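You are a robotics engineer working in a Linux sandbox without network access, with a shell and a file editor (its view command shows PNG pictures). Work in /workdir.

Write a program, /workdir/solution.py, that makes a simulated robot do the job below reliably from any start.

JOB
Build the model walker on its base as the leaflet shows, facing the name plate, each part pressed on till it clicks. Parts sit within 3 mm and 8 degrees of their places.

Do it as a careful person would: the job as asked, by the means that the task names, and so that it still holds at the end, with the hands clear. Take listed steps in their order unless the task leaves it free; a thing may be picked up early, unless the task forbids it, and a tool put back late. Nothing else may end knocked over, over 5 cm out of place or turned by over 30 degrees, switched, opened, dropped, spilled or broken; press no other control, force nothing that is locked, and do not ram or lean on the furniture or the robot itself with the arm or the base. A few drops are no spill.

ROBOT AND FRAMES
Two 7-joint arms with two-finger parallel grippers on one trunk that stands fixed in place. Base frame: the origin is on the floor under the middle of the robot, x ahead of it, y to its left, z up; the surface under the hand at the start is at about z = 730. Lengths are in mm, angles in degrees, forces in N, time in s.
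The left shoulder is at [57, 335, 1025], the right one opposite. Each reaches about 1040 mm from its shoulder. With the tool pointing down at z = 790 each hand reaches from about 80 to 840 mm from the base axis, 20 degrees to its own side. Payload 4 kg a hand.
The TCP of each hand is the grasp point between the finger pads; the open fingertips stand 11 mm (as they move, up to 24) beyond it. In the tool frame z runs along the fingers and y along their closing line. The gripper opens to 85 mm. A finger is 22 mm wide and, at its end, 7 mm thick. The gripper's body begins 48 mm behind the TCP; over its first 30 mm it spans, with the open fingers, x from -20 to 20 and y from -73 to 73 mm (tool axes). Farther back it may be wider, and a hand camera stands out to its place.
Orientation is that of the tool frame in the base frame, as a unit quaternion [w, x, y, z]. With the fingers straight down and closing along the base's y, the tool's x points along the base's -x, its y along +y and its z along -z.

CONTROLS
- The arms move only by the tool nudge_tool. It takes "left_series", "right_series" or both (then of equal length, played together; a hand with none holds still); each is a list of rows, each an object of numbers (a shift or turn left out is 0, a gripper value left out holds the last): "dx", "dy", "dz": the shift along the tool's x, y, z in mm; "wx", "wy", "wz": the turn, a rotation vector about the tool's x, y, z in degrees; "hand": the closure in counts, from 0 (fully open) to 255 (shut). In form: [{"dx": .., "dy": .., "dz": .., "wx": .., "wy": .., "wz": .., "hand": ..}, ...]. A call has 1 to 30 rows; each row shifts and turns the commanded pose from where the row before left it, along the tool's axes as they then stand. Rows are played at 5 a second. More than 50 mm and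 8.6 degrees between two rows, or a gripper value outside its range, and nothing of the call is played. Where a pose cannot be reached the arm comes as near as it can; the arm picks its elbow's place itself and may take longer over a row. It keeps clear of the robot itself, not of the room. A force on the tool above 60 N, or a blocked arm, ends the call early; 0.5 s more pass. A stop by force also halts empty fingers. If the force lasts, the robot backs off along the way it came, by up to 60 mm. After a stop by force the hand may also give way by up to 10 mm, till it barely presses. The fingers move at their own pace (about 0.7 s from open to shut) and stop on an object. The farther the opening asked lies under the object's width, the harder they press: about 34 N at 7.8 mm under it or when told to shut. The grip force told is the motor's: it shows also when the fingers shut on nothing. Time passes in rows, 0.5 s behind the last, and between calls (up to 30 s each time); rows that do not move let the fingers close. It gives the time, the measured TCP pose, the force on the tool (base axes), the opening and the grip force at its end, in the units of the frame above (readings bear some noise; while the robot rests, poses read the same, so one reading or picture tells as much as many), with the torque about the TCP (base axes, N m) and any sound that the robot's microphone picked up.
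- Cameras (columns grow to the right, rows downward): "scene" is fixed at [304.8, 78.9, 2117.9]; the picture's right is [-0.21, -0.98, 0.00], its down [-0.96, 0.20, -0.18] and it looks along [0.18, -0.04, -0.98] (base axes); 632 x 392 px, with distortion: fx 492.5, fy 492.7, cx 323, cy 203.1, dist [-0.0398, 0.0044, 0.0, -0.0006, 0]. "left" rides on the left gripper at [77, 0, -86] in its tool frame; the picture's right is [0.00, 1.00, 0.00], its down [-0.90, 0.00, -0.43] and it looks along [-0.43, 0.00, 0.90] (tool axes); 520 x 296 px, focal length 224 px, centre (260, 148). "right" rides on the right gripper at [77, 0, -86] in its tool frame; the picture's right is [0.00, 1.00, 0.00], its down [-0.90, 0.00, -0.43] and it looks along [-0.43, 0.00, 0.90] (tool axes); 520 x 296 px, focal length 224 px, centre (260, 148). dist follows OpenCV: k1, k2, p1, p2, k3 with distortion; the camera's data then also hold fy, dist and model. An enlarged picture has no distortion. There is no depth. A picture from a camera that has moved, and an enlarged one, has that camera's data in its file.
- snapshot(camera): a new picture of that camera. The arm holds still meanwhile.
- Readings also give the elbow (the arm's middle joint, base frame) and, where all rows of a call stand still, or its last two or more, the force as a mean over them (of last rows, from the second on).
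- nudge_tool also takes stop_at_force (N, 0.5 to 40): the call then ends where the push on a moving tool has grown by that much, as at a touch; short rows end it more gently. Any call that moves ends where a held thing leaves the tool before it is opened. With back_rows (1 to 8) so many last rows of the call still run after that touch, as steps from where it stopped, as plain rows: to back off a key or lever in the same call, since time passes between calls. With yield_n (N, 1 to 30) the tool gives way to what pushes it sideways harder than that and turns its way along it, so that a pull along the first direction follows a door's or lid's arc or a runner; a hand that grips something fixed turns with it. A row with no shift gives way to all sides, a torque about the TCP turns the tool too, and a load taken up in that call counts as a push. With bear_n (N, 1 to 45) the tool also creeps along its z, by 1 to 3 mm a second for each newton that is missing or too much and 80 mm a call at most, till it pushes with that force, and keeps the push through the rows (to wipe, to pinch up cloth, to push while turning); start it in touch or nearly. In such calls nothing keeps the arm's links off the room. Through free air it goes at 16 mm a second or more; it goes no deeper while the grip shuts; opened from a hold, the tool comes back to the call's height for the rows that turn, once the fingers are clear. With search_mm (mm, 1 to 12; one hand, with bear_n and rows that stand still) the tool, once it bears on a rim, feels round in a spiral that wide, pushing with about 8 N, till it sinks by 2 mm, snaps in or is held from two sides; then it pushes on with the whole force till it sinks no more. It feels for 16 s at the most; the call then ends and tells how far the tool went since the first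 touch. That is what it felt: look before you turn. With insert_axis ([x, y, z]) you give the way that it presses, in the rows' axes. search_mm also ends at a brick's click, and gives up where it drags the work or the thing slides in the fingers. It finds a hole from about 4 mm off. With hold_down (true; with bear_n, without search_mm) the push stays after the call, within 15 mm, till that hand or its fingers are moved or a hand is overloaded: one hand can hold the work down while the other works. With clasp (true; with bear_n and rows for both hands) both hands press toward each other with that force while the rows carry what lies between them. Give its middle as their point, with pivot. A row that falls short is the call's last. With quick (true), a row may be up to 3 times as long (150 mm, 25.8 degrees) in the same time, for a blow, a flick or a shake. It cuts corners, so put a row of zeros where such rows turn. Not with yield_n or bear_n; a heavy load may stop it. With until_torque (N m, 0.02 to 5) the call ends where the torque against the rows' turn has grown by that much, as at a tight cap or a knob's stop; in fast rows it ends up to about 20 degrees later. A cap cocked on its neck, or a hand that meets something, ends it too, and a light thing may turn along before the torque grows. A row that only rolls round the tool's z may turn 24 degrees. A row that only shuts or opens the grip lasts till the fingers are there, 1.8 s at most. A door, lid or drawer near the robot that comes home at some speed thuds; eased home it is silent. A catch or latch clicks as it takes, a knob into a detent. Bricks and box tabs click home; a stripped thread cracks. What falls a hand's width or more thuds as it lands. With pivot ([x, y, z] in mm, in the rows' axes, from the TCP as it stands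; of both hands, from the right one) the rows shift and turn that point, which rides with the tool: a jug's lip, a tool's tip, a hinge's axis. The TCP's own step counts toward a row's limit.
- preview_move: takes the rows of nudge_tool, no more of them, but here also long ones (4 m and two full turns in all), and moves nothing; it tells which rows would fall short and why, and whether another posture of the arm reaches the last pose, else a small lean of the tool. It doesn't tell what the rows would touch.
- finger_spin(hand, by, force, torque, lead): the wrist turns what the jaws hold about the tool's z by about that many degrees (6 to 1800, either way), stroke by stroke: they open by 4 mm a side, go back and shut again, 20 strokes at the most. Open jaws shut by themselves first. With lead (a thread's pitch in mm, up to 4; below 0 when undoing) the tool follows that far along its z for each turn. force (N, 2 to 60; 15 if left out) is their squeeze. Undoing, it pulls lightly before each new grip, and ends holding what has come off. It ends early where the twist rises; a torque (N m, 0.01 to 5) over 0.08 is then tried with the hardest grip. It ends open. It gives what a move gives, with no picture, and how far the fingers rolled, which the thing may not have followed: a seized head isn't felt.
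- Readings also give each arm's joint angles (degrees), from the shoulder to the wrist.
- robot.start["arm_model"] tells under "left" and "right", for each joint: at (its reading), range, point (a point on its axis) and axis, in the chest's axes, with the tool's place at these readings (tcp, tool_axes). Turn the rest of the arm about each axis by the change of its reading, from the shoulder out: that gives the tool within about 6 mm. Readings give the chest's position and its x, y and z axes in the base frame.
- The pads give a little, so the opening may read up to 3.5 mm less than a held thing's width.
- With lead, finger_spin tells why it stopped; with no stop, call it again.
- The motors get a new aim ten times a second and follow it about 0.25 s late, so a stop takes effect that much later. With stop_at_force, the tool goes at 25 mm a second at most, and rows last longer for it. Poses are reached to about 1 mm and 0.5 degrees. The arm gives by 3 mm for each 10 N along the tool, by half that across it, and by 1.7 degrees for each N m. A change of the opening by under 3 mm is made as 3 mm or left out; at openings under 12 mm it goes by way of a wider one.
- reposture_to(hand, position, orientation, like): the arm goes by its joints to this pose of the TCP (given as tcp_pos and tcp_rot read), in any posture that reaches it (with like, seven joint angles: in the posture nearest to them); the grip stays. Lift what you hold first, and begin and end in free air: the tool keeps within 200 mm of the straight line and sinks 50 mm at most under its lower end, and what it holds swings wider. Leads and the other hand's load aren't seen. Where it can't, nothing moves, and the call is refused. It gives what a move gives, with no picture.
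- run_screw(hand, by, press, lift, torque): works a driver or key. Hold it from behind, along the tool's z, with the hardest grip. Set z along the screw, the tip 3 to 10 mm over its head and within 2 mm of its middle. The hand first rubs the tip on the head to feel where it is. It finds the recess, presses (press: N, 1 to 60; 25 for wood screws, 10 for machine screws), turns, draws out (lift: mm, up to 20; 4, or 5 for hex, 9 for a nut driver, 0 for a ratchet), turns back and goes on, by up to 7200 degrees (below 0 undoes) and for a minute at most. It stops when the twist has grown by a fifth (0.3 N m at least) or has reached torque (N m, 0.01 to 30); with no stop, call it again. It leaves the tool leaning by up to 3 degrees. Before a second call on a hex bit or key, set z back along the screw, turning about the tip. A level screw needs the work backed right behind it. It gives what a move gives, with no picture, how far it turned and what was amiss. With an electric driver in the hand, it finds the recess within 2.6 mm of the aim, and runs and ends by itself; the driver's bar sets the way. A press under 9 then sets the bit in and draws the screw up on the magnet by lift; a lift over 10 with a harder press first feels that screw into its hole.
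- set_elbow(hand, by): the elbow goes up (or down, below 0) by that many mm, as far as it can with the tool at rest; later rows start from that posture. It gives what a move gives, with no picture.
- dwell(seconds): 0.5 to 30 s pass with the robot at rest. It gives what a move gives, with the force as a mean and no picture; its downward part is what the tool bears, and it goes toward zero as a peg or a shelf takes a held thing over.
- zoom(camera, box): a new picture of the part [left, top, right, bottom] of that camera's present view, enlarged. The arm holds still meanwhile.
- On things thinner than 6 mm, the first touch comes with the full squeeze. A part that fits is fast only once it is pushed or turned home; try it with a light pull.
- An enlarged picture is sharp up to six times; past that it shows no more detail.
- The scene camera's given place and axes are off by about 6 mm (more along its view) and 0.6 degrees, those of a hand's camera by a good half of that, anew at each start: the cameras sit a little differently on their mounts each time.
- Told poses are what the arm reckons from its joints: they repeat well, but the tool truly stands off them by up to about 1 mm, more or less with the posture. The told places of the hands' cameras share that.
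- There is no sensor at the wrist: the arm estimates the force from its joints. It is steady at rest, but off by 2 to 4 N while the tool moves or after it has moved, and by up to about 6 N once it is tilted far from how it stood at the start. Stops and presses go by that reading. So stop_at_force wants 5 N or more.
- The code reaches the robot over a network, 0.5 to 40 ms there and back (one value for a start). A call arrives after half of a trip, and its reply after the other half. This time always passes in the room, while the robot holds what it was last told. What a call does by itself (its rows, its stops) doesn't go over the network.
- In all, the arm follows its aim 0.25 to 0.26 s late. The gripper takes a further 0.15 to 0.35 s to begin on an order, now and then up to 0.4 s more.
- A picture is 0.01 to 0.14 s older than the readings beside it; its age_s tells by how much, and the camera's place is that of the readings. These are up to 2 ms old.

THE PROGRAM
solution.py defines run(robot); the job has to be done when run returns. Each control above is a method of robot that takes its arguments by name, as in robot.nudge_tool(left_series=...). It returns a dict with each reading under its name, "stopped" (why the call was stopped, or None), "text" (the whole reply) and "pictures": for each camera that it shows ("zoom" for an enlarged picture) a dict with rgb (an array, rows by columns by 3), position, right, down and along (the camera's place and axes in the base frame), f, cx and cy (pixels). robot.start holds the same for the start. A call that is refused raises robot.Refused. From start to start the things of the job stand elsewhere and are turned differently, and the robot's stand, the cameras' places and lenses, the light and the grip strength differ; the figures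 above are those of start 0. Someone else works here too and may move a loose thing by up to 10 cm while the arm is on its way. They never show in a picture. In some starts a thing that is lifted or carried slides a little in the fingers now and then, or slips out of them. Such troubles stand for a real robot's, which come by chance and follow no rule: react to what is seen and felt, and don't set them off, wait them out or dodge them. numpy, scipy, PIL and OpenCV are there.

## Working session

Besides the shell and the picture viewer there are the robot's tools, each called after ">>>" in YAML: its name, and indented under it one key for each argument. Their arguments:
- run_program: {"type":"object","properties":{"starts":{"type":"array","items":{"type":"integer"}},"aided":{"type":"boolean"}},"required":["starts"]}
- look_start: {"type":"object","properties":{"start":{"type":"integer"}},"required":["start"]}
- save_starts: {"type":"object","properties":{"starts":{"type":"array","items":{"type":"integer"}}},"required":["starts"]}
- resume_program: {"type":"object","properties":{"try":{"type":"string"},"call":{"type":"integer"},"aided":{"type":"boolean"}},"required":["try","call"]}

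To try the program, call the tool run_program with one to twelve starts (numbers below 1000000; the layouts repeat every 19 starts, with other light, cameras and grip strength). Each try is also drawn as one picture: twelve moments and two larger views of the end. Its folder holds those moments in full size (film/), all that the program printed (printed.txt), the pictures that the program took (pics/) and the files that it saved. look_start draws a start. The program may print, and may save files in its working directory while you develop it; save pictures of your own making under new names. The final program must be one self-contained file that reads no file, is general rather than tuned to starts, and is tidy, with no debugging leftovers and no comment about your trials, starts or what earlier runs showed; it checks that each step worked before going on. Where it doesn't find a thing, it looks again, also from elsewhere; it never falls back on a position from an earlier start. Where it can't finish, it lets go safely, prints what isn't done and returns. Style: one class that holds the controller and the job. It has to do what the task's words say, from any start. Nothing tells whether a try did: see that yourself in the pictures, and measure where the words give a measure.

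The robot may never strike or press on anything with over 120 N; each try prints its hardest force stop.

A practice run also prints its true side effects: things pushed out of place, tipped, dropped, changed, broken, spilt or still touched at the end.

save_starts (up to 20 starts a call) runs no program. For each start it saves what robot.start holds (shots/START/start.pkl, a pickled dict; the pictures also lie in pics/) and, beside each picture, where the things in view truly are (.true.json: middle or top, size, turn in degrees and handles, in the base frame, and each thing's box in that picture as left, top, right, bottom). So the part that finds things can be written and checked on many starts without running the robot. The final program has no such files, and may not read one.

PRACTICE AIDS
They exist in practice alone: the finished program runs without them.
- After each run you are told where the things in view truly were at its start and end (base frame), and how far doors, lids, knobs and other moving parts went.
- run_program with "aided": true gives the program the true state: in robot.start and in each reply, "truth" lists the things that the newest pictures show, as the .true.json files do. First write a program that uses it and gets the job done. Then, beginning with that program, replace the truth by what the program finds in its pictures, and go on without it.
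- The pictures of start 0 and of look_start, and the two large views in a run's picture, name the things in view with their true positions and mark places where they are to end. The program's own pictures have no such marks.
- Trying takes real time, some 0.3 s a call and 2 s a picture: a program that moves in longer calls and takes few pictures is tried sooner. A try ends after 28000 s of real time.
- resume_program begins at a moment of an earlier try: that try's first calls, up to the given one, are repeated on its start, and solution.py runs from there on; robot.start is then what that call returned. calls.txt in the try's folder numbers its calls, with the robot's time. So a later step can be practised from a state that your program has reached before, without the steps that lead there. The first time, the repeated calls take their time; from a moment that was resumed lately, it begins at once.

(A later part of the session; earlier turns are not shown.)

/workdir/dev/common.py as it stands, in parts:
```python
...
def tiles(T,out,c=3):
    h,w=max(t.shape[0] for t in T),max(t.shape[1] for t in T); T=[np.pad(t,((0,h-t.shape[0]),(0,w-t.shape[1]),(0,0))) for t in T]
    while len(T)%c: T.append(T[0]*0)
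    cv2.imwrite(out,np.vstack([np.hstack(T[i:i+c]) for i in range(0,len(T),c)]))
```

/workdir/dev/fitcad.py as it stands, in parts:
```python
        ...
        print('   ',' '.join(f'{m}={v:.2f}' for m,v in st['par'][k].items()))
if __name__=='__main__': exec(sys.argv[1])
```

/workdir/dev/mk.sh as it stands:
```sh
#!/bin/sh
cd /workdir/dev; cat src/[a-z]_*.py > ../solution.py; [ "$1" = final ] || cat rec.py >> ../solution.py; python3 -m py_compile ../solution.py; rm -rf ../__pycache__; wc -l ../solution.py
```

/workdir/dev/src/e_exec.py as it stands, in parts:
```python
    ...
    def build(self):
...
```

```bash
cd /workdir/dev && cat src/e_exec.py; cat plantest.py common.py rec.py
```

```text
    # ------------------------------------------------------------ handling

    def settle(self, goal, point, **options):
        """Go straight to a pose, then take out what the hand's friction has left of the way at a point of the tool."""
        self.slide(goal, **options)
        for _ in range(2):
            miss = apply(goal, point) - apply(self.tool(), point)
            if norm(miss) > 0.8:
                self.play([shift(*np.clip(0.8 * miss, -2, 2)) @ self.aims[self.hand]])

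    def fits(self, pose, tool, width, ground):
        """Whether the working hand has room and reach to hold a part so."""
        goal = pose @ tool
        return (clearance(ground.close, goal, finger_points(width, min(width + 8, 85))) > -0.5
                and clearance(ground.wide, goal, HAND_POINTS) > 0
                and follow(self.chains[self.hand], self.joints(), line(self.tool(), goal)) is not None)

    def fetch(self, name, move):
        """Take a part; tell whether it still lay as the move supposes."""
        piece, grip = self.parts[name], move.grip
        self.use(move.hand)
        if move.afresh:
            self.assume(READY)
        self.go(move.source @ grip.tool @ shift(z=-grip.standoff - 10))
        self.set_gap(grip.gap)
        for glance in range(5):
            before, radius = self.poses[name], 9 if glance else 24
            view = self.look(apply(before, piece.corners), radius)
            result = self.find_near(view, name, radius)
            self.say(f"sight {name} score {result.score:.2f} moved {np.round(apart(before, result.pose, piece.centre), 1)}")
            if result.score < LIKELY:
                self.relocate(name, apply(before, piece.centre))
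                return False
            level = self.levelled(name, result.pose)
            self.poses[name] = pose = result.pose if level is None else level
            distance, angle = apart(move.source, pose, piece.centre)
            if distance > 20 or angle > 15 or not self.fits(pose, grip.tool, grip.width, self.ground(name)):
                return False
            if glance and max(apart(before, pose, piece.centre)) < 1.8:
                break
            self.slide(pose @ grip.tool @ shift(z=6 - grip.standoff))
        else:
            return False
        self.settle(pose @ grip.tool, (0, 0, fingertip(grip.width)), stride=6, stop_at_force=9)
        off = untwist(inv(pose @ grip.tool) @ self.tool())
        self.set_gap(0)
        self.say(f"gripped with gap {self.gap()} of {grip.width}, off {off.round(1)}")
        if abs(self.gap() - grip.width) > 4:
            self.let_go(grip.gap, grip.standoff)
            raise RuntimeError(f"the fingers did not close on the {name}")
        self.held = Record(name=name, width=grip.width, standoff=grip.standoff,
                           tool=grip.tool @ twist(off * (1, 0, 1, 0, 1, 0)))
        return True

    def let_go(self, gap, standoff):
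        self.held = None
        self.set_gap(gap)
        self.slide(self.aims[self.hand] @ shift(z=-standoff), 15)

    def see_held(self, view):
        """Measure how the part now sits between the fingers."""
        held, piece = self.held, self.parts[self.held.name]
        guess = view.tool @ inv(held.tool)
        result = self.judge(view, held.name, guess, IN_FINGERS, view.tool)
        if result.score < SURE:
            pinch = view.tool @ shift(z=fingertip(held.width) - 8)
            guesses = [pinch @ shift(x, 0, z) @ turn("y", angle) @ inv(pinch) @ guess
                       for x in (-7, 0, 7) for z in (-7, 0, 7) for angle in range(-40, 41, 10)]
            guesses.sort(key=lambda pose: -overlap(view, piece, pose, self.others(held.name)))
            result = max([result] + [self.judge(view, held.name, pose, IN_FINGERS, view.tool) for pose in guesses[:4]],
                         key=lambda result: result.score)
        self.say(f"held score {result.score:.2f} changed {untwist(inv(held.tool) @ inv(result.pose) @ view.tool).round(1)}")
        if result.score < 0.8:
            raise RuntimeError(f"the {held.name} cannot be made out between the fingers")
        self.poses[held.name], held.tool = result.pose, inv(result.pose) @ view.tool

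    def held_pose(self):
        return self.tool() @ inv(self.held.tool)

    def see_joint(self):
        """Measure the held part and the walker in one picture, so that the camera's own error drops out."""
        piece, walker = self.parts[self.held.name], self.poses["walker"]
        under = [apply(walker @ self.parts[name].seat, self.parts[name].corners) for name in piece.parents]
        view = self.look(np.vstack([apply(self.held_pose(), piece.corners), *under]), 8)
        self.see_held(view)
        level = self.levelled("walker", walker)
        result = self.judge(view, "walker", walker if level is None else level, ON_TABLE)
        if result.score < SURE:
            result = max(result, self.find_near(view, "walker", 20), key=lambda result: result.score)
        self.say(f"walker score {result.score:.2f} changed {untwist(inv(walker) @ result.pose).round(1)}")
        if result.score < 0.85:
            raise RuntimeError("the walker is not where it was")
        self.poses["walker"] = result.pose
        return result.pose @ piece.seat

    def set_down(self, target):
        """Stand the held part on the table, from just over the target."""
        held, piece = self.held, self.parts[self.held.name]
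        self.see_held(self.look(apply(self.held_pose(), piece.corners), 14))
        if not self.fits(target, held.tool, held.width, self.ground(held.name)):
            raise RuntimeError(f"the {held.name} has shifted too far in the fingers")
        self.slide(shift(z=4) @ target @ held.tool, 8)
        self.settle(shift(z=-0.3) @ target @ held.tool, apply(inv(held.tool @ np.eye(4)), apply(inv(target), (*target[:2, 3], TABLE))), stride=2)
        self.poses[held.name] = target
        self.let_go(min(held.width + SLACK, 85), held.standoff)

    def put_aside(self):
        """Set the held part down on a free spot, whichever way up the grip allows."""
        held, piece = self.held, self.parts[self.held.name]
        ground, now = self.ground(held.name), self.held_pose()
        grip = Record(tool=held.tool, cost=0, fingers=finger_points(held.width, min(held.width + SLACK, 85)))
        places = [shift(*spot, TABLE) @ turn("z", yaw) @ rest for spot in self.free_spots(piece, ground)
                  for rest in piece.rests if abs(rest[2, :3]).max() > 0.94 for yaw in range(0, 360, 45)]
        costs = [self.place_costs(shift(z=1.5) @ place, [grip], ground, False)[HANDS.index(self.hand), 0]
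                 + apart(place, now)[1] / 90 - place[2, 2] for place in places]
        for i in np.argsort(costs)[:12]:
            if np.isfinite(costs[i]) and self.travel(shift(z=12) @ places[i] @ held.tool):
                self.nudge(self.rows(line(self.aims[self.hand], shift(z=-1) @ places[i] @ held.tool, 3)), stop_at_force=5)
                self.aims[self.hand] = self.tool()
                self.poses[held.name] = places[i]
                break
        else:
            spots = self.free_spots(piece, ground)
            if spots:
                self.travel(shift(*(spots[0] - apply(now, piece.centre)[:2])) @ self.tool())
            self.nudge(self.rows(line(self.aims[self.hand], shift(z=-240) @ self.aims[self.hand], 9)), stop_at_force=5)
            self.poses[held.name] = self.held_pose()
        self.let_go(min(held.width + SLACK, 85), held.standoff)

    def press(self, seat, feel):
        """Push the held part down over its peg; tell whether it clicked home."""
        held, piece = self.held, self.parts[self.held.name]
        clicks, bias = self.clicks, np.zeros(3)
        for height in piece.peg_height + np.array([3.2, 2.2, 1.2]):
            self.slide(shift(*bias) @ shift(z=height) @ seat @ held.tool)
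            miss = (seat - self.held_pose())[:3, 3] * (1, 1, 0)
            bias += 0.7 * np.clip(miss, -1.5, 1.5)
        resting = self.lift_force()
        self.say(f"press from miss {miss.round(1)} bias {bias.round(1)}")
        if feel:
            self.nudge([{}] * 3, bear_n=24, search_mm=4, insert_axis=(-self.tool()[2, :3]).tolist())
            self.aims[self.hand] = self.tool()
        for _ in range(22):
            height, push = (self.held_pose() - seat)[2, 3], self.lift_force() - resting
            print(f"    h {height:.1f} f {push:.1f} clicks {self.clicks - clicks} lat {(self.held_pose() - seat)[:2, 3].round(1)}")
            on_rim = push > 7 and height > piece.peg_height - 1.2
            if on_rim or push > 42 or height < -4 or self.clicks > clicks and height < 1:
                break
            self.play([shift(*bias * 0, ) @ shift(z=-2) @ self.aims[self.hand]])
        self.slide(shift(z=0.3) @ self.tool(), 5)
        return self.clicks > clicks

    def mount(self, name):
        """Press the held part onto the walker, from where it waits."""
        held, piece = self.held, self.parts[name]
        for attempt in range(3):
            seat = self.see_joint()
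            if not self.fits(seat, held.tool, held.width, self.ground(name)):
                raise RuntimeError(f"the {name} has shifted too far in the fingers")
            self.slide(seat @ piece.hover @ held.tool, 10)
            self.slide(shift(z=piece.peg_height + 4.5) @ seat @ held.tool, 5)
            clicked = self.press(self.see_joint(), feel=attempt > 0)
            distance, angle = apart(self.see_joint(), self.poses[name])
            self.say(f"the {name} is {distance:.1f} mm and {angle:.1f} degrees off its seat, clicked {clicked}")
            if clicked:
                self.poses.pop(name)
                self.built.append(name)
                self.shapes["walker"] = joined([self.parts[other] for other in self.built])
                self.let_go(min(held.width + 12, 85), held.standoff)
                return
            self.slide(shift(z=piece.peg_height + 6) @ seat @ held.tool, 4)
            self.slide(self.waiting_pose(name, seat, True) @ held.tool, 8)
        raise RuntimeError(f"the {name} does not go onto its peg")

    # ------------------------------------------------------------ the whole job

    def advance(self, name):
        """Make one move that brings a part nearer to its seat, or onto it."""
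        move = self.plan(name)
        self.say(f"{name}: " + ", ".join(
            f"{m.hand} {np.degrees(np.arccos(-(m.source @ m.grip.tool)[2, 2] * .9999)):.0f}>"
            f"{np.degrees(np.arccos(-(m.target @ m.grip.tool)[2, 2] * .9999)):.0f} w{m.grip.width}" for m in move.chain))
        if not self.fetch(name, move):
            return
        if not self.travel(self.waiting_pose(name, move.target, move.seated) @ self.held.tool):
            raise RuntimeError(f"there is no way to carry the {name}")
        if move.seated:
            self.mount(name)
        else:
            self.set_down(move.target)

    def recover(self, name):
        """After a mishap: free the hand and find the part again."""
        if self.held:
            self.put_aside()
        else:
            spot = self.tool()[:3, 3]
            self.poses.pop(name, None)
            self.set_gap(max(self.gap(), 30))
            self.slide(self.aims[self.hand] @ shift(z=-30), 15)
            self.relocate(name, spot)

    def prepare(self):
        """Clear the scene camera's view, find the kit and calibrate the hands' cameras on the base."""
        for hand in HANDS:
            self.hand = hand
            self.use(None)
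        missing = self.survey()
        if missing:
            raise RuntimeError(f"these were not found: {missing}")
        seen = self.poses["walker"][:2, 3]
        for hand in sorted(HANDS, key=lambda hand: SIDE[hand] * apply(self.poses["bent leg"], (0, 0, 30))[1]):
            self.use(hand)
            self.calibrate()
        error = shift(*(self.poses["walker"][:2, 3] - seen))
        scene = camera_pose(self.cameras["scene"].first)
        self.cameras["scene"].correction = inv(scene) @ error @ scene
        self.poses = {name: pose if name == "walker" else error @ pose for name, pose in self.poses.items()}
        self.mark_room()

    def build(self):
        self.prepare()
        for name in list(self.parts)[1:]:
            for _ in range(14):
                try:
                    if name not in self.poses:
                        self.relocate(name, self.poses["walker"][:3, 3])
                    self.advance(name)
                except RuntimeError as mishap:
                    self.say(mishap)
                    self.recover(name)
                if name in self.built:
                    break
            else:
                raise RuntimeError(f"the {name} could not be fitted")
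        self.use(None)
        self.say("the walker is built")


def run(robot):
    WalkerBuilder(robot).build()
exec(open('/workdir/dev/common.py').read())
def mk(s):
    d=pickle.load(open(f'/workdir/shots/{s}/start.pkl','rb'))
    b=WalkerBuilder(Record(start=d)); tp=truthposes(json.load(open(f'/workdir/shots/{s}/pics/000_scene.true.json'))['things'],b.parts)
    tp['walker']=tp.pop('base'); b.poses={n:b.levelled(n,T) for n,T in tp.items()}; b.mark_room(); return b
def lean(T): return int(np.degrees(np.arccos(min(1,-T[2,2]))))
for s in map(int,sys.argv[1:]):
    b=mk(s); t=time.time(); o=f'{s}:'
    if s==0:
        for h in HANDS: print(posture(b.chains[h],READY)[0][:3],posture(b.chains[h],PARKED)[0][:3],posture(b.chains[h],PARKED)[1][3])
    for n in list(b.parts)[1:]:
        try:
            m=b.plan(n); o+=f' {n[:4]} '+','.join(f"{c.hand[0]}{lean(c.source@c.grip.tool)}>{lean(c.target@c.grip.tool)}w{c.grip.width:.0f}c{c.grip.cost:.1f}" for c in m.chain)+' |'
        except RuntimeError as e: o+=f' {n[:4]} FAIL |'
        b.built.append(n); b.poses.pop(n); b.shapes['walker']=joined([b.parts[k] for k in b.built])
    print(o,round(time.time()-t),flush=True)
import time,pickle,glob,json,sys,os
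exec(''.join(open(f).read() for f in sorted(glob.glob('/workdir/dev/src/[a-z]_*.py'))))
np.set_printoptions(precision=2,suppress=True,linewidth=170)
TN=dict(zip(['model base','bent model leg','straight model leg','model hip block','model torso','claw arm','lamp arm','model head'],['base','bent leg','straight leg','hip','torso','claw arm','lamp arm','head']))
def truthposes(things,K):
    out={}
    for t in things:
        if t['name'] in TN:
            n=TN[t['name']]; T=turn('z',t['yaw']+(180 if t['tilt']>90 else 0))@turn('y',-t['tilt']); V=np.vstack([b.corners for b in K[n].bodies])
            T[:3,3]=np.array(t['centre'])-T[:3,:3]@((V.min(0)+V.max(0))/2); out[n]=T
    return out
def overlay(rgb,view,items,scale=1):
    im=cv2.resize((255*(rgb[...,::-1]/255.)**.75).astype('u1'),None,fx=scale,fy=scale,interpolation=cv2.INTER_CUBIC)
    for i,(sh,T) in enumerate(items):
        e=visible_edges(view,sh,T,[x for j,x in enumerate(items) if j!=i])
        for p in project(view,apply(T,e.points)): cv2.circle(im,tuple((((p+.5)*scale-.5)*16).astype(int)),10,[(0,255,0),(255,255,0),(255,0,255)][i%3],-1,cv2.LINE_AA,4)
    return im
def tiles(T,out,c=3):
    h,w=max(t.shape[0] for t in T),max(t.shape[1] for t in T); T=[np.pad(t,((0,h-t.shape[0]),(0,w-t.shape[1]),(0,0))) for t in T]
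    while len(T)%c: T.append(T[0]*0)
    cv2.imwrite(out,np.vstack([np.hstack(T[i:i+c]) for i in range(0,len(T),c)]))


import pickle as _pickle, traceback as _tb, time as _time
class _Rec:
    def __init__(s,r): s.r=r; s.start=r.start; s.Refused=r.Refused; s.f=open('log.pkl','wb'); _pickle.dump(r.start,s.f)
    def __getattr__(s,n):
        def call(**k):
            try: o=getattr(s.r,n)(**k)
            except s.Refused as e:
                _pickle.dump((n,k,str(e)),s.f); s.f.flush(); raise
            _pickle.dump((n,k,o),s.f); s.f.flush(); return o
        return call
_run=run
def run(robot):
    try: _run(_Rec(robot))
    except Exception: print(_tb.format_exc())
```

```bash
cd /workdir/dev && ./mk.sh && timeout 500 python3 plantest.py 0 2 4
```

```text
1371 ../solution.py
[[  0.87  -0.49   0.   467.52]
 [ -0.49  -0.87   0.02 250.82]
 [ -0.01  -0.02  -1.   988.36]] [[ -0.18  -0.98   0.   430.47]
 [ -0.98   0.18   0.   470.58]
 [ -0.    -0.    -1.   991.39]] [ 136.05  477.98 1411.29]
[[   0.87    0.49    0.    467.72]
 [   0.49   -0.87   -0.02 -250.94]
 [  -0.01    0.02   -1.    988.28]] [[  -0.18    0.98    0.    430.82]
 [   0.98    0.18   -0.   -470.6 ]
 [  -0.     -0.     -1.    991.33]] [ 136.52 -478.3  1411.28]
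0: bent l33>59w18c0.7,l0>0w18c0.2 | stra l33>59w18c0.7,l0>0w18c0.2 | hip l29>29w28c0.3 | tors l0>0w43c0.2 | claw l38>59w22c0.2,l0>0w22c0.6 | lamp l11>59w22c0.3 | head r15>15w26c0.2 | 14
2: bent r33>59w18c0.7,l15>15w17c0.2 | stra l48>45w18c0.6 | hip l15>15w62c0.2 | tors l15>15w43c0.2 | claw l6>6w22c0.2,l38>59w22c0.2,l15>15w22c0.6 | lamp l26>45w22c0.5 | head l15>15w26c0.2 | 14
4: bent l33>59w18c0.7,l0>0w18c0.2 | stra l33>59w18c2.7,l0>0w18c0.2 | hip r0>0w28c0.2 | tors r0>0w43c0.2 | claw l38>59w22c0.2,r0>0w22c0.6 | lamp l26>45w22c0.5 | head l0>0w26c0.2 | 13
```

>>> run_program:
  starts: [2]

```text
start 2: the program ran to its end; ended at 41 s after 12 calls; force stops 0; side effects: none; picture: runs/011_start2/film.png
truly, at the start (base frame, mm): model base middle [691.0, 70.0, 741.0], turned 92.0 degrees; bent model leg middle [433.0, -26.0, 740.0], turned 173.0 degrees; straight model leg middle [685.0, 200.0, 740.0], turned 152.0 degrees; model hip block middle [731.0, 310.0, 742.0], turned 115.0 degrees; model torso middle [554.0, 144.0, 755.0], turned 52.0 degrees; claw arm middle [500.0, 276.0, 745.0], turned 76.0 degrees; lamp arm middle [516.0, 62.0, 742.0], turned -3.0 degrees; model head middle [421.0, 54.0, 740.0], turned 45.0 degrees; blue plug middle [546.0, 365.0, 736.0], turned -90.0 degrees; blue patch lead middle [454.0, 386.0, 733.0]; black piano key middle [477.0, -246.0, 744.0], turned -93.0 degrees; black piano key middle [637.0, -231.0, 744.0], turned -93.0 degrees; blue plug middle [546.0, 407.0, 736.0], turned -90.0 degrees; black piano key middle [627.0, -273.0, 744.0], turned -86.0 degrees; yellow plug middle [546.0, 457.0, 736.0], turned -90.0 degrees; a piano key middle [459.0, -298.0, 738.0], turned -92.0 degrees
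truly, at the end (base frame, mm): model base middle [691.0, 70.0, 741.0], turned 92.0 degrees; bent model leg middle [433.0, -26.0, 740.0], turned 173.0 degrees; straight model leg middle [685.0, 200.0, 740.0], turned 152.0 degrees; model hip block middle [731.0, 310.0, 742.0], turned 115.0 degrees; model torso middle [554.0, 144.0, 755.0], turned 52.0 degrees; claw arm middle [500.0, 276.0, 745.0], turned 76.0 degrees; lamp arm middle [516.0, 62.0, 742.0], turned -3.0 degrees; model head middle [421.0, 54.0, 740.0], turned 45.0 degrees; model walker leaflet middle [889.0, 13.0, 863.0], turned -96.0 degrees; f piano key middle [459.0, -454.0, 738.0], turned -92.0 degrees; low c piano key middle [459.0, -506.0, 738.0], turned -87.0 degrees; high c piano key middle [459.0, -402.0, 738.0], turned -87.0 degrees; d piano key middle [459.0, -350.0, 738.0], turned -89.0 degrees; a piano key middle [459.0, -298.0, 738.0], turned -92.0 degrees; keybed frame middle [639.0, -480.0, 747.0], turned -90.0 degrees; black piano key middle [477.0, -246.0, 744.0], turned -93.0 degrees
Traceback (most recent call last):
  File "solution.py", line 1370, in run
    try: _run(_Rec(robot))
         ~~~~^^^^^^^^^^^^^
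  File "solution.py", line 1355, in run
    WalkerBuilder(robot).build()
    ~~~~~~~~~~~~~~~~~~~~~~~~~~^^
  File "solution.py", line 1336, in build
    self.prepare()
    ~~~~~~~~~~~~^^
  File "solution.py", line 1328, in prepare
    self.calibrate()
    ~~~~~~~~~~~~~~^^
  File "solution.py", line 962, in calibrate
    result = self.find_near(view, "walker", 12 if views else 36)
  File "solution.py", line 873, in find_near
    return max((self.judge(view, name, guess, spread) for guess in guesses), key=lambda result: result.score)
  File "solution.py", line 873, in <genexpr>
    return max((self.judge(view, name, guess, spread) for guess in guesses), key=lambda result: result.score)
                ~~~~~~~~~~^^^^^^^^^^^^^^^^^^^^^^^^^^^
  File "solution.py", line 853, in judge
    return Record(pose=pose, score=overlap(view, self.shapes[name], pose, others) + 0.6 * agree)
                                   ~~~~~~~^^^^^^^^^^^^^^^^^^^^^^^^^^^^^^^^^^^^^^^
  File "solution.py", line 443, in overlap
    due, seen = TINTS[colour[counted]], sample(view.tints, pixels).reshape(-1, 3)[counted]
                                        ~~~~~~~~~~~~~~~~~~~~~~~~~~~~~~~~~~~~~~~~~^^^^^^^^^
IndexError: boolean index did not match indexed array along axis 0; size of axis is 6912 but size of corresponding boolean axis is 5184
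```

```bash
cd /workdir/dev && sed -i 's/sample(view.tints, pixels).reshape(-1, 3)\[counted\]/sample(view.tints, pixels).reshape(-1, 4)[counted]/' src/b_vision.py && cat > replay.py <<'E'
exec(open('/workdir/dev/common.py').read())
class Refused(Exception): pass
class End(BaseException): pass
def load(run):
    d=glob.glob(f'/workdir/runs/{int(run):03d}_*')[0]; f=open(d+'/log.pkl','rb'); L=[]
    try:
        while True: L.append(pickle.load(f))
    except (EOFError,pickle.UnpicklingError): pass
    return d,L[0],L[1:]
class Replay:
    Refused=Refused
    def __init__(s,run,upto=None): s.dir,s.start,s.log=load(run); s.i=0; s.upto=upto or len(s.log)
    def __getattr__(s,n):
        def call(**k):
            if s.i>=s.upto: raise End('end')
            m,kk,o=s.log[s.i]
            if m!=n: raise End(f'diverged at {s.i}: {n} vs {m}')
            s.i+=1
            if isinstance(o,str): raise Refused(o)
            return o
        return call
def replay(run,upto=None,cls=None):
    r=Replay(run,upto); b=(cls or WalkerBuilder)(r)
    try: b.build()
    except End as e: print(e)
    return b
if __name__=='__main__' and len(sys.argv)>1 and sys.argv[0].endswith('replay.py'): replay(sys.argv[1])
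E
python3 replay.py 11; ./mk.sh
```

```text
end
1371 ../solution.py
```

>>> run_program:
  starts: [2]

```text
start 2: the program ran to its end; ended at 658 s after 523 calls; force stops 0; side effects: none; picture: runs/012_start2/film.png
truly, at the start (base frame, mm): model base middle [691.0, 70.0, 741.0], turned 92.0 degrees; bent model leg middle [433.0, -26.0, 740.0], turned 173.0 degrees; straight model leg middle [685.0, 200.0, 740.0], turned 152.0 degrees; model hip block middle [731.0, 310.0, 742.0], turned 115.0 degrees; model torso middle [554.0, 144.0, 755.0], turned 52.0 degrees; claw arm middle [500.0, 276.0, 745.0], turned 76.0 degrees; lamp arm middle [516.0, 62.0, 742.0], turned -3.0 degrees; model head middle [421.0, 54.0, 740.0], turned 45.0 degrees; blue plug middle [546.0, 365.0, 736.0], turned -90.0 degrees; blue patch lead middle [454.0, 386.0, 733.0]; black piano key middle [477.0, -246.0, 744.0], turned -93.0 degrees; black piano key middle [637.0, -231.0, 744.0], turned -93.0 degrees; blue plug middle [546.0, 407.0, 736.0], turned -90.0 degrees; black piano key middle [627.0, -273.0, 744.0], turned -86.0 degrees; yellow plug middle [546.0, 457.0, 736.0], turned -90.0 degrees; a piano key middle [459.0, -298.0, 738.0], turned -92.0 degrees
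truly, at the end (base frame, mm): model base middle [691.0, 65.0, 741.0], turned 92.0 degrees; bent model leg middle [705.0, 39.0, 785.0], turned 92.0 degrees; straight model leg middle [680.0, 83.0, 785.0], turned 89.0 degrees; model hip block middle [692.0, 50.0, 835.0], turned 93.0 degrees; model torso middle [649.0, -106.0, 754.0], turned -158.0 degrees; claw arm middle [694.0, -109.0, 745.0], turned -159.0 degrees; lamp arm middle [547.0, 5.0, 759.0], turned 89.0 degrees; model head middle [421.0, 54.0, 740.0], turned 45.0 degrees; f piano key middle [459.0, -454.0, 738.0], turned -92.0 degrees; low c piano key middle [459.0, -506.0, 738.0], turned -87.0 degrees; high c piano key middle [459.0, -402.0, 738.0], turned -87.0 degrees; black piano key middle [637.0, -231.0, 744.0], turned -93.0 degrees; d piano key middle [459.0, -350.0, 738.0], turned -89.0 degrees; black piano key middle [477.0, -246.0, 744.0], turned -93.0 degrees; a piano key middle [459.0, -298.0, 738.0], turned -92.0 degrees; black piano key middle [627.0, -273.0, 744.0], turned -86.0 degrees
4]
 549.3 s  held score 1.43 changed [-1.5  0.3  0.3  0.5  0.5  0.2]
 549.3 s  walker score 0.76 changed [-5.6 -0.7 -0.7 -0.3 -0.6  2.2]
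 549.3 s  the walker is not where it was
 557.9 s  lamp arm: left 15>14 w22
 561.9 s  sight lamp arm score 1.46 moved [1.8 0.9]
 563.0 s  sight lamp arm score 1.47 moved [0.7 0.8]
 566.2 s  gripped with gap 21.8 of 22, off [ 0.2 -0.   0.6  0.2 -0.1  0.2]
 569.0 s  held score 1.44 changed [-1.3  0.3  0.3  0.5  0.3  0.6]
 569.0 s  walker score 0.70 changed [-5.8 -0.6 -0.3 -0.3  2.7  0.9]
 569.0 s  the walker is not where it was
 577.4 s  lamp arm: left 15>14 w22
 581.2 s  sight lamp arm score 1.46 moved [1.8 0.7]
 582.4 s  sight lamp arm score 1.50 moved [0.7 0.9]
 585.4 s  gripped with gap 21.8 of 22, off [0.3 0.2 0.7 0.1 0.  0.1]
 588.3 s  held score 1.43 changed [-1.4  0.3  0.4  0.5  0.4  0.1]
 588.3 s  walker score 0.69 changed [-5.5 -0.6 -0.6 -0.4  2.6  1. ]
 588.3 s  the walker is not where it was
 596.7 s  lamp arm: left 15>14 w22
 601.5 s  sight lamp arm score 1.46 moved [1.  0.7]
 603.3 s  sight lamp arm score 1.49 moved [0.9 0.7]
 607.2 s  gripped with gap 21.8 of 22, off [ 0.4 -0.4 -0.2 -0.2  0.1 -0.1]
 610.0 s  held score 1.45 changed [-1.4  0.3  0.5  0.1  0.6  0.2]
 610.0 s  walker score 0.73 changed [-5.6 -0.6 -0.4 -0.1  1.2  1.3]
 610.0 s  the walker is not where it was
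 618.6 s  lamp arm: left 15>14 w22
 622.6 s  sight lamp arm score 1.46 moved [1.4 0.9]
 623.6 s  sight lamp arm score 1.49 moved [0.8 0.8]
 627.2 s  gripped with gap 21.8 of 22, off [-0.1 -0.6 -0.2  0.  -0.1 -0.1]
 630.2 s  held score 1.43 changed [-1.5  0.3  0.6  0.4  0.5  0.2]
 630.2 s  walker score 0.70 changed [-5.8 -0.6 -0.8 -0.2  2.7  0.8]
 630.2 s  the walker is not where it was
 638.3 s  lamp arm: left 15>14 w22
 642.2 s  sight lamp arm score 1.46 moved [1.6 0.6]
 643.3 s  sight lamp arm score 1.49 moved [0.8 0.8]
 647.0 s  gripped with gap 21.8 of 22, off [-0.2  0.3  0.3  0.1  0.4 -0.4]
 649.8 s  held score 1.42 changed [-0.9  0.2  0.3  0.3 -0.1  0. ]
 649.8 s  walker score 0.71 changed [-6.  -0.6 -0.1 -0.3  3.1  0.8]
 649.8 s  the walker is not where it was
Traceback (most recent call last):
  File "solution.py", line 1370, in run
    try: _run(_Rec(robot))
         ~~~~^^^^^^^^^^^^^
  File "solution.py", line 1355, in run
    WalkerBuilder(robot).build()
    ~~~~~~~~~~~~~~~~~~~~~~~~~~^^
  File "solution.py", line 1349, in build
    raise RuntimeError(f"the {name} could not be fitted")
RuntimeError: the lamp arm could not be fitted
```

```bash
cd /workdir/runs/012_start2; grep -v '^    h' printed.txt | head -120 | cut -c1-150
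```

```text
  50.6 s  left camera is off by [-3.2 -5.1  0.1 -0.   0.7 -0.7], edges agree 0.62
  81.6 s  right camera is off by [ 1.   1.6  0.5  0.1 -0.3  0.1], edges agree 0.76
  81.6 s  bent leg: right 33>60 w18, left 15>15 w17
  88.8 s  sight bent leg score 1.41 moved [2.2 2.9]
  90.0 s  sight bent leg score 1.47 moved [1.  0.3]
  92.9 s  gripped with gap 17.9 of 18, off [-0.4 -0.3 -0.1  0.1  0.1  0. ]
  96.5 s  held score 1.44 changed [-0.4  0.9 -0.1  0.6  0.3  1. ]
 100.7 s  bent leg: left 15>15 w17
 116.5 s  sight bent leg score 1.33 moved [1.  0.5]
 117.7 s  sight bent leg score 1.36 moved [0.9 0.4]
 121.2 s  gripped with gap 17.2 of 17, off [-0.6 -0.1  0.   0.1  0.1 -0.4]
 126.0 s  held score 1.37 changed [-0.9  0.1  0.7  0.3  0.   1.6]
 126.0 s  walker score 1.42 changed [-0.   1.1  0.1  0.   0.4  0.7]
 127.9 s  held score 1.35 changed [ 0.3  0.  -0.3 -0.  -0.2 -0. ]
 127.9 s  walker score 1.42 changed [ 0.4 -0.3  0.1  0.  -0.1  0.1]
 130.3 s  press from miss [ 0.  -0.7 -0. ] bias [-1.2 -0.5  0. ]
 137.7 s  held score 1.36 changed [ 0.2  0.1  0.1  0.2 -0.9  0. ]
 137.7 s  walker score 1.43 changed [ 0.  -0.2  0.   0.1  0.1  0. ]
 137.7 s  the bent leg is 1.0 mm and 0.9 degrees off its seat, clicked True
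 140.3 s  straight leg: left 48>45 w18
 152.0 s  sight straight leg score 1.46 moved [1.4 3.1]
 153.1 s  sight straight leg score 1.49 moved [0.1 1.1]
 156.2 s  gripped with gap 17.9 of 18, off [ 0.  -0.1 -0.4 -0.3 -0.1  0.2]
 160.8 s  held score 1.45 changed [-1.9  0.6  0.3  0.9  0.4  0.5]
 160.8 s  walker score 1.39 changed [ 0.6  0.6 -1.1  0.2 -0.2 -0.2]
 162.5 s  held score 1.39 changed [ 0.1  0.1 -0.1  0.2 -0.1  0.2]
 162.5 s  walker score 1.38 changed [-0.3  0.   0.1  0.1  0.1 -0. ]
 165.0 s  press from miss [-0.6  0.  -0. ] bias [0.3 0.2 0. ]
 173.9 s  held score 1.39 changed [ 1.3 -0.3 -0.3 -1.1 -1.2  0.7]
 173.9 s  walker score 1.37 changed [-0.1  0.   0.1  0.1  0.   0. ]
 173.9 s  the straight leg is 0.3 mm and 1.1 degrees off its seat, clicked True
 177.0 s  hip: left 15>14 w62.2
 183.6 s  sight hip score 1.47 moved [1.8 5.9]
 183.6 s  hip: left 15>14 w62.2
 186.8 s  sight hip score 1.48 moved [0.1 0.5]
 187.9 s  sight hip score 1.45 moved [0.1 0.6]
 192.6 s  gripped with gap 62.0 of 62.2, off [ 0.7  0.3 -0.1 -0.1 -0.  -0. ]
 195.4 s  held score 1.51 changed [-1.2  0.2  0.1  0.2  0.5  0.2]
 195.4 s  walker score 1.36 changed [-0.7 -1.3  0.1 -1.   0.   0.2]
 197.2 s  held score 1.50 changed [-0.1  0.   0.1 -0.   0.1 -0.1]
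 197.2 s  walker score 1.35 changed [ 0.4 -0.1  0.1  0.3  0.  -0.3]
 199.6 s  press from miss [-0.1  0.9 -0. ] bias [0.4 0.4 0. ]
 203.6 s  held score 1.49 changed [-0.   0.   0.  -0.1 -0.1 -0. ]
 203.6 s  walker score 1.36 changed [-0.1 -0.2  0.  -0.3  0.   0.1]
 203.6 s  the hip is 10.6 mm and 0.4 degrees off its seat, clicked False
 205.7 s  held score 1.51 changed [ 0.  -0.  -0.   0.   0.   0.1]
 205.7 s  walker score 1.36 changed [-0.3  0.4 -0.2 -0.  -0.1  0.1]
 207.5 s  held score 1.50 changed [-0.   0.   0.1 -0.  -0.1 -0. ]
 207.5 s  walker score 1.36 changed [ 0.3  0.1  0.1  0.4  0.2 -0.5]
 209.9 s  press from miss [ 0.  -0.7 -0. ] bias [0.2 0.3 0. ]
 227.9 s  held score 1.46 changed [-1.3 -0.2  1.6 -0.8  4.8  0.1]
 227.9 s  walker score 1.37 changed [-0.7 -0.4  0.3  1.2 -0.2  0.9]
 227.9 s  the hip is 1.8 mm and 1.2 degrees off its seat, clicked True
 230.4 s  torso: left 15>15 w43.1
 237.2 s  sight torso score 1.43 moved [1.9 3.2]
 238.4 s  sight torso score 1.44 moved [0.5 0.5]
 244.1 s  gripped with gap 43.3 of 43.1, off [-0.6  0.6 -0.3  0.2  0.2  0.2]
 246.5 s  held score 1.45 changed [-0.6  0.4 -0.2  0.2  0.   0.7]
 246.5 s  walker score 1.32 changed [ 0.5  0.5  0.5 -0.2 -1.5  0.2]
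 248.2 s  held score 1.45 changed [-0.  -0.   0.1  0.1 -0.1  0. ]
 248.2 s  walker score 1.31 changed [ 0.3  0.2 -0.3 -0.1 -0.   0.1]
 250.6 s  press from miss [ 0.1  0.3 -0. ] bias [-0.5 -0.3  0. ]
 253.7 s  held score 1.44 changed [-0.1  0.   0.1 -0.   0.1 -0. ]
 253.7 s  walker score 1.33 changed [-0.1  0.1 -0.1 -0.9 -0.1 -0.1]
 253.7 s  the torso is 9.9 mm and 0.8 degrees off its seat, clicked False
 255.9 s  held score 1.43 changed [ 0.1 -0.  -0.1 -0.  -0.   0. ]
 255.9 s  walker score 1.30 changed [ 0.1 -0.1  0.2 -0.3 -0.   0.2]
 257.8 s  held score 1.45 changed [-0.  0.  0.  0.  0.  0.]
 257.8 s  walker score 1.31 changed [-0.2  0.1  0.   0.2  0.3 -0.3]
 260.1 s  press from miss [ 0.2  0.1 -0. ] bias [-0.3 -0.2  0. ]
 265.9 s  held score 1.45 changed [-0.1  0.   0.1 -0.   0.1 -0. ]
 265.9 s  walker score 1.34 changed [ 0.2 -0.1 -0.   0.2 -0.1  0.1]
 265.9 s  the torso is 0.9 mm and 1.1 degrees off its seat, clicked True
 268.4 s  claw arm: left 7>7 w22, left 53>44 w22
 276.9 s  sight claw arm score 1.48 moved [1.6 2.8]
 278.0 s  sight claw arm score 1.46 moved [0.4 0.4]
 282.1 s  gripped with gap 21.8 of 22, off [ 0.2 -0.1  0.1 -0.1 -0.1  0. ]
 283.7 s  held score 1.47 changed [-0.8  0.1  0.5 -0.1  0.2  0.6]
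 290.0 s  claw arm: left 53>44 w22
 299.0 s  sight claw arm score 1.47 moved [2.6 0.8]
 300.1 s  sight claw arm score 1.49 moved [0.5 0.7]
 304.7 s  gripped with gap 21.8 of 22, off [-0.5 -0.2  0.  -0.1  0.1 -0. ]
 311.3 s  held score 1.34 changed [-0.5  0.6 -0.6  0.5 -0.9  0.2]
 311.3 s  walker score 1.31 changed [-0.   2.1 -1.4  0.5  1.2 -0.2]
 313.5 s  held score 1.29 changed [-0.  -0.6 -0.   0.1  0.6  1.1]
 313.5 s  walker score 1.22 changed [ 0.   0.2 -0.3  0.   0.  -0.4]
 316.0 s  press from miss [-0.2  0.4 -0. ] bias [-0.2  1.   0. ]
 324.5 s  held score 0.95 changed [ 4.1  0.  -3.  -0.  -4.3 -0.1]
 324.5 s  walker score 1.17 changed [ 2.5 -0.6  2.6 -0.3 -1.4 -0.7]
 324.5 s  the claw arm is 5.3 mm and 2.8 degrees off its seat, clicked True
 327.4 s  lamp arm: left 27>44 w22
 339.7 s  sight lamp arm score 1.46 moved [2.7 1.8]
 340.8 s  sight lamp arm score 1.43 moved [0.4 0.8]
 344.0 s  gripped with gap 21.8 of 22, off [ 0.  -0.4 -0.2 -0.3  0.2 -0. ]
 348.4 s  held score 1.44 changed [-3.  -1.   1.8 -1.2  0.4 -0.5]
 348.4 s  walker score 1.37 changed [-2.2 -1.  -0.4  0.1 -0.3  0.4]
 350.7 s  held score 1.44 changed [ 0.   0.  -0.1 -0.3  0.1  0.2]
 350.7 s  walker score 1.39 changed [ 0.   0.1 -0.1  0.1 -0.1  0.4]
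 353.1 s  press from miss [-0.5 -0.6 -0. ] bias [-0.4 -0.8  0. ]
 358.5 s  held score 1.43 changed [-0.  -0.   0.1 -0.3 -0.1  0.2]
 358.5 s  walker score 1.31 changed [-0.5 -0.3 -0.  -0.   0.5 -0.6]
 358.5 s  the lamp arm is 7.9 mm and 1.3 degrees off its seat, clicked False
 360.8 s  held score 1.43 changed [ 0.1 -0.2 -0.1  0.1 -0.1 -0.2]
 360.8 s  walker score 1.36 changed [ 0.1  0.1 -0.1 -0.1 -0.1  0.4]
 363.1 s  held score 1.44 changed [-0.2  0.3  0.2  0.1 -0.1  0.3]
 363.1 s  walker score 1.38 changed [ 0.2  0.1  0.2  0.   0.1 -0.5]
 365.6 s  press from miss [ 0.2 -0.2 -0. ] bias [ 0.4 -0.1  0. ]
 375.4 s  held score 0.49 changed [-6.7 -0.1 -6.2 -0.1 -0.8 -0. ]
 375.4 s  the lamp arm cannot be made out between the fingers
 384.1 s  lamp arm: left 15>14 w22
 388.5 s  sight lamp arm score 0.84 moved [ 15.7 175.7]
 388.5 s  looking for the lamp arm
 392.7 s  the lamp arm is at [535.   5. 742.], score 1.43
 392.7 s  lamp arm: left 39>60 w22, left 15>14 w22
 408.3 s  sight lamp arm score 1.45 moved [1.2 1.2]
 409.4 s  sight lamp arm score 1.47 moved [0.3 0.7]
 413.5 s  gripped with gap 21.8 of 22, off [-0.3  0.2 -0.3 -0.   0.4 -0.5]
 418.3 s  held score 1.56 changed [-0.8  0.1  0.4 -0.1  0.6  0.2]
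 425.4 s  lamp arm: left 15>14 w22
 442.2 s  sight lamp arm score 1.44 moved [1.5 3. ]
```

View /workdir/runs/012_start2/film.png

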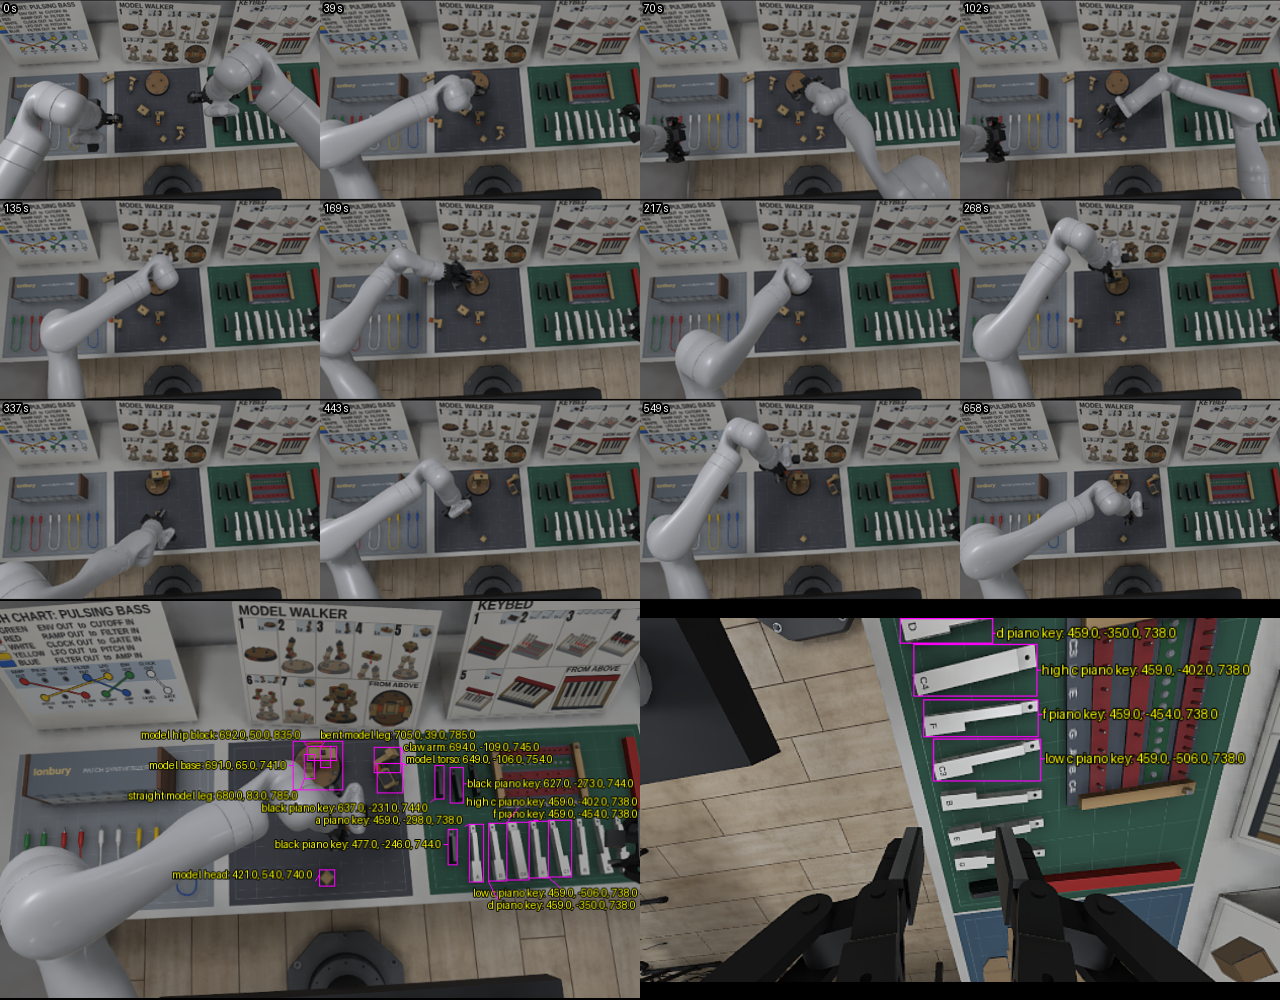

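```bash
cd /workdir/runs/012_start2; awk '/press from/{printf "\n%s\n",$0} /^    h/{printf "%s/%s%s ",$2,$4,($6>0?"*":"")} /off its seat/{printf "\n"}' printed.txt | head -60; cat > /workdir/dev/calls.py <<'E'
exec(open('/workdir/dev/replay.py').read())
d,st,L=load(sys.argv[1]); t0,t1=float(sys.argv[2]),float(sys.argv[3]); t=0; pics=[]
for i,(n,k,o) in enumerate(L):
    if isinstance(o,dict) and 'time_s' in o: t=o['time_s']
    if t0<=t<=t1 and n!='preview_move':
        h='left' if 'left_series' in k or k.get('hand')=='left' else 'right'
        if isinstance(o,str): print(i+1,n,o[:100]); continue
        if n in('zoom','snapshot'):
            print(i+1,n,k); pics.append(list(o['pictures'].values())[0]['rgb'][...,::-1]); continue
        print(i+1,t,n[:5],h[0],len(k.get(h+'_series',[])),{a:b for a,b in k.items() if 'series' not in a and a not in('insert_axis','position','orientation','like','hand')} or '',o[h+'_tcp_pos'],o[h+'_wrist_force'],o[h+'_moment'],o[h+'_finger_gap'],o.get('heard',''),(o['stopped'] or '')[:200])
if pics: tiles([(255*(p/255.)**.75).astype('u1') for p in pics],'/workdir/dev/o.png',2)
E
python3 /workdir/dev/calls.py 12 313 376 | cut -c1-330
```

```text
 130.3 s  press from miss [ 0.  -0.7 -0. ] bias [-1.2 -0.5  0. ]
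10.0/0.0 9.3/1.2 9.3/5.0 6.9/4.8 6.6/6.5 6.1/8.8 5.1/9.6 4.6/11.1 3.9/13.6 0.2/11.2* 

 165.0 s  press from miss [-0.6  0.  -0. ] bias [0.3 0.2 0. ]
10.3/0.0 8.8/0.7 7.7/2.9 6.8/5.1 6.4/7.2 5.6/8.1 4.4/9.5 4.0/10.5 3.3/12.3 2.7/13.7 -0.5/12.3* 

 199.6 s  press from miss [-0.1  0.9 -0. ] bias [0.4 0.4 0. ]
10.4/0.0 10.2/1.0 10.1/3.7 10.0/6.2 9.9/8.1 

 209.9 s  press from miss [ 0.  -0.7 -0. ] bias [0.2 0.3 0. ]
2.8/0.5 2.8/3.4 2.8/5.6 2.8/8.1 2.7/10.7 2.7/13.3 2.8/15.7 2.7/17.9 2.6/20.2* 2.6/22.7* 2.1/24.5* 1.5/25.5* 1.1/27.0* 0.9/29.6* 

 250.6 s  press from miss [ 0.1  0.3 -0. ] bias [-0.5 -0.3  0. ]
10.0/0.0 9.6/2.2 9.6/5.3 9.6/7.6 

 260.1 s  press from miss [ 0.2  0.1 -0. ] bias [-0.3 -0.2  0. ]
-0.2/0.1* 

 316.0 s  press from miss [-0.2  0.4 -0. ] bias [-0.2  1.   0. ]
9.8/0.0 8.4/2.5 7.2/3.6 6.9/5.0 6.1/6.8 5.6/8.6 4.3/9.8 3.6/11.4 3.1/12.5 2.1/13.7 -1.6/11.6* 

 353.1 s  press from miss [-0.5 -0.6 -0. ] bias [-0.4 -0.8  0. ]
11.6/0.0 10.4/0.7 9.9/1.0 8.7/3.2 7.9/5.3 6.7/6.1 6.4/8.3 

 365.6 s  press from miss [ 0.2 -0.2 -0. ] bias [ 0.4 -0.1  0. ]
-69.7/1.8 248 313.5 nudge l 3  [692.2, 45.4, 900.8] [-0.9, -1.5, -2.0] [-0.1, -0.32, 0.24] 21.8  
249 zoom {'camera': 'left', 'box': [31, 0, 477, 254]}
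250 314.4 nudge l 1  [690.8, 45.3, 899.0] [-0.6, 0.7, 0.2] [-0.09, -0.07, 0.27] 21.8  
251 315.2 nudge l 1  [691.2, 46.1, 898.5] [-0.3, 0.8, -0.5] [-0.15, -0.16, 0.12] 21.8  
252 316.0 nudge l 1  [691.2, 45.9, 898.0] [-0.3, 0.9, -0.6] [-0.15, -0.23, 0.08] 21.8  
253 316.7 nudge l 1  [691.3, 45.5, 896.5] [0.0, 0.0, 1.9] [-0.1, -0.12, 0.07] 21.8  
254 317.4 nudge l 1  [691.4, 45.5, 895.3] [-0.3, -1.0, 3.0] [-0.24, -0.17, 0.1] 21.8  
255 318.1 nudge l 1  [691.5, 45.6, 895.0] [-0.4, -0.9, 4.4] [-0.24, -0.15, 0.07] 21.8  
256 318.9 nudge l 1  [691.6, 45.3, 894.2] [-0.3, 0.1, 6.2] [-0.33, -0.22, 0.26] 21.8  
257 319.6 nudge l 1  [691.6, 45.0, 893.7] [-0.2, 0.2, 8.0] [-0.32, -0.14, 0.26] 21.8  
258 320.3 nudge l 1  [691.7, 45.1, 892.4] [0.0, -0.1, 9.2] [-0.34, 0.05, 0.17] 21.8  
259 321.0 nudge l 1  [691.5, 44.2, 891.7] [-0.6, -1.0, 10.8] [-0.23, -0.1, 0.18] 21.8  
260 321.8 nudge l 1  [691.7, 44.3, 891.2] [-0.4, -0.9, 11.9] [-0.34, -0.11, 0.24] 21.8  
261 322.5 nudge l 1  [692.2, 43.7, 890.2] [-0.7, -1.1, 13.1] [-0.43, -0.06, 0.18] 21.8  
262 323.2 nudge l 1  [691.5, 43.5, 886.5] [0.9, -2.1, 11.0] [-0.24, 0.23, -0.07] 21.8 snap 
263 324.5 nudge l 3  [691.4, 43.2, 887.7] [0.0, 1.0, -1.4] [-0.25, 0.01, 0.1] 21.8  
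264 zoom {'camera': 'left', 'box': [34, 0, 472, 249]}
265 326.4 nudge l 1  [691.6, 42.7, 888.4] [0.0, 0.4, -1.8] [-0.23, 0.02, 0.04] 33.9  
266 327.4 nudge l 2  [690.9, 64.1, 909.6] [0.0, -0.9, -2.4] [-0.28, -0.24, -0.01] 33.9  
268 336.6 nudge l 30  [508.4, 70.5, 823.8] [-1.1, 1.3, -0.5] [-0.12, -0.27, 0.01] 33.9  
269 338.5 nudge l 7  [463.8, 73.2, 803.5] [-0.4, 2.4, -0.8] [-0.31, -0.24, -0.16] 33.9  
270 339.7 nudge l 1  [463.8, 72.1, 803.7] [-0.8, 2.8, -0.6] [-0.4, -0.07, -0.17] 37.8  
271 zoom {'camera': 'left', 'box': [159, 112, 342, 216]}
272 340.8 nudge l 1  [468.7, 75.4, 789.0] [-1.0, 1.3, -0.7] [-0.32, -0.19, 0.07] 37.8  
273 zoom {'camera': 'left', 'box': [179, 136, 316, 214]}
274 342.9 nudge l 6 {'stop_at_force': 9} [482.7, 75.1, 761.8] [-0.9, 2.0, 0.7] [-0.33, -0.16, 0.15] 37.8  
275 344.0 nudge l 1  [482.9, 74.9, 763.1] [-0.3, 1.1, 2.0] [-0.24, -0.08, -0.02] 21.8  
277 348.4 nudge l 17  [687.0, 131.4, 909.9] [-1.3, -0.1, -0.2] [-0.17, -0.2, 0.25] 21.8  
278 zoom {'camera': 'left', 'box': [112, 85, 388, 242]}
279 349.6 nudge l 2  [689.2, 129.1, 896.9] [-1.0, 1.0, 0.9] [0.05, -0.23, 0.24] 21.8  
280 350.7 nudge l 3  [689.8, 118.1, 893.3] [-1.8, 3.9, 1.2] [-0.25, -0.04, 0.28] 21.8  
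281 zoom {'camera': 'left', 'box': [114, 86, 390, 242]}
282 351.6 nudge l 1  [690.1, 118.1, 892.8] [-2.2, 4.2, 2.8] [-0.15, -0.13, 0.29] 21.8  
283 352.3 nudge l 1  [690.0, 118.4, 892.5] [-1.9, 4.3, 2.4] [-0.24, -0.14, 0.22] 21.8  
284 353.1 nudge l 1  [690.5, 118.6, 891.5] [-1.8, 5.4, 3.7] [-0.26, -0.08, 0.19] 21.8  
285 353.8 nudge l 1  [690.4, 119.1, 890.3] [-2.4, 5.2, 4.4] [-0.26, -0.18, 0.29] 21.8  
286 354.5 nudge l 1  [690.1, 119.2, 889.7] [-2.4, 5.1, 4.7] [-0.3, -0.26, 0.33] 21.8  
287 355.2 nudge l 1  [690.6, 119.3, 888.5] [-3.1, 5.3, 6.9] [-0.18, -0.3, 0.38] 21.8  
288 356.0 nudge l 1  [690.4, 119.5, 887.7] [-2.9, 5.9, 9.0] [-0.21, -0.33, 0.36] 21.8  
289 356.7 nudge l 1  [690.6, 119.5, 886.5] [-3.6, 7.0, 9.8] [-0.31, -0.3, 0.41] 21.8  
290 357.4 nudge l 1  [691.0, 119.5, 886.1] [-3.7, 6.4, 12.0] [-0.37, -0.31, 0.34] 21.8  
291 358.5 nudge l 3  [690.1, 118.8, 887.6] [-1.6, 1.8, -1.1] [-0.34, -0.31, 0.25] 21.8  
292 zoom {'camera': 'left', 'box': [111, 81, 395, 243]}
293 359.7 nudge l 2  [689.8, 117.4, 894.1] [-1.4, 0.8, -1.9] [-0.22, -0.27, 0.09] 21.8  
294 360.8 nudge l 3  [689.0, 129.8, 906.5] [-1.3, 0.4, -2.4] [-0.23, -0.28, 0.06] 21.8  
295 zoom {'camera': 'left', 'box': [108, 83, 389, 243]}
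296 362.0 nudge l 2  [688.7, 129.3, 895.8] [-1.2, 0.8, 0.1] [-0.06, -0.27, 0.34] 21.8  
297 363.1 nudge l 3  [689.7, 118.1, 892.2] [-0.5, 1.6, -0.7] [-0.18, 0.17, 0.14] 21.8  
298 zoom {'camera': 'left', 'box': [114, 86, 389, 243]}
299 364.1 nudge l 1  [690.2, 118.6, 891.7] [-1.7, 1.2, -0.1] [-0.16, -0.16, 0.16] 21.8  
300 364.8 nudge l 1  [690.2, 119.3, 890.4] [-1.8, 1.0, 1.4] [-0.02, -0.19, 0.36] 21.8  
301 365.6 nudge l 1  [690.2, 119.2, 890.2] [-1.9, 1.6, 2.1] [0.01, -0.19, 0.34] 21.8  
302 374.7 nudge l 3 {'bear_n': 24, 'search_mm': 4} [691.6, 155.1, 806.5] [1.8, 2.0, 3.9] [-0.07, -0.37, 0.21] 21.8 pop 
303 375.4 nudge l 1  [691.7, 154.9, 806.6] [0.5, 1.7, 3.5] [-0.08, -0.32, 0.26] 21.8  
304 zoom {'camera': 'left', 'box': [0, 0, 520, 296]}
```

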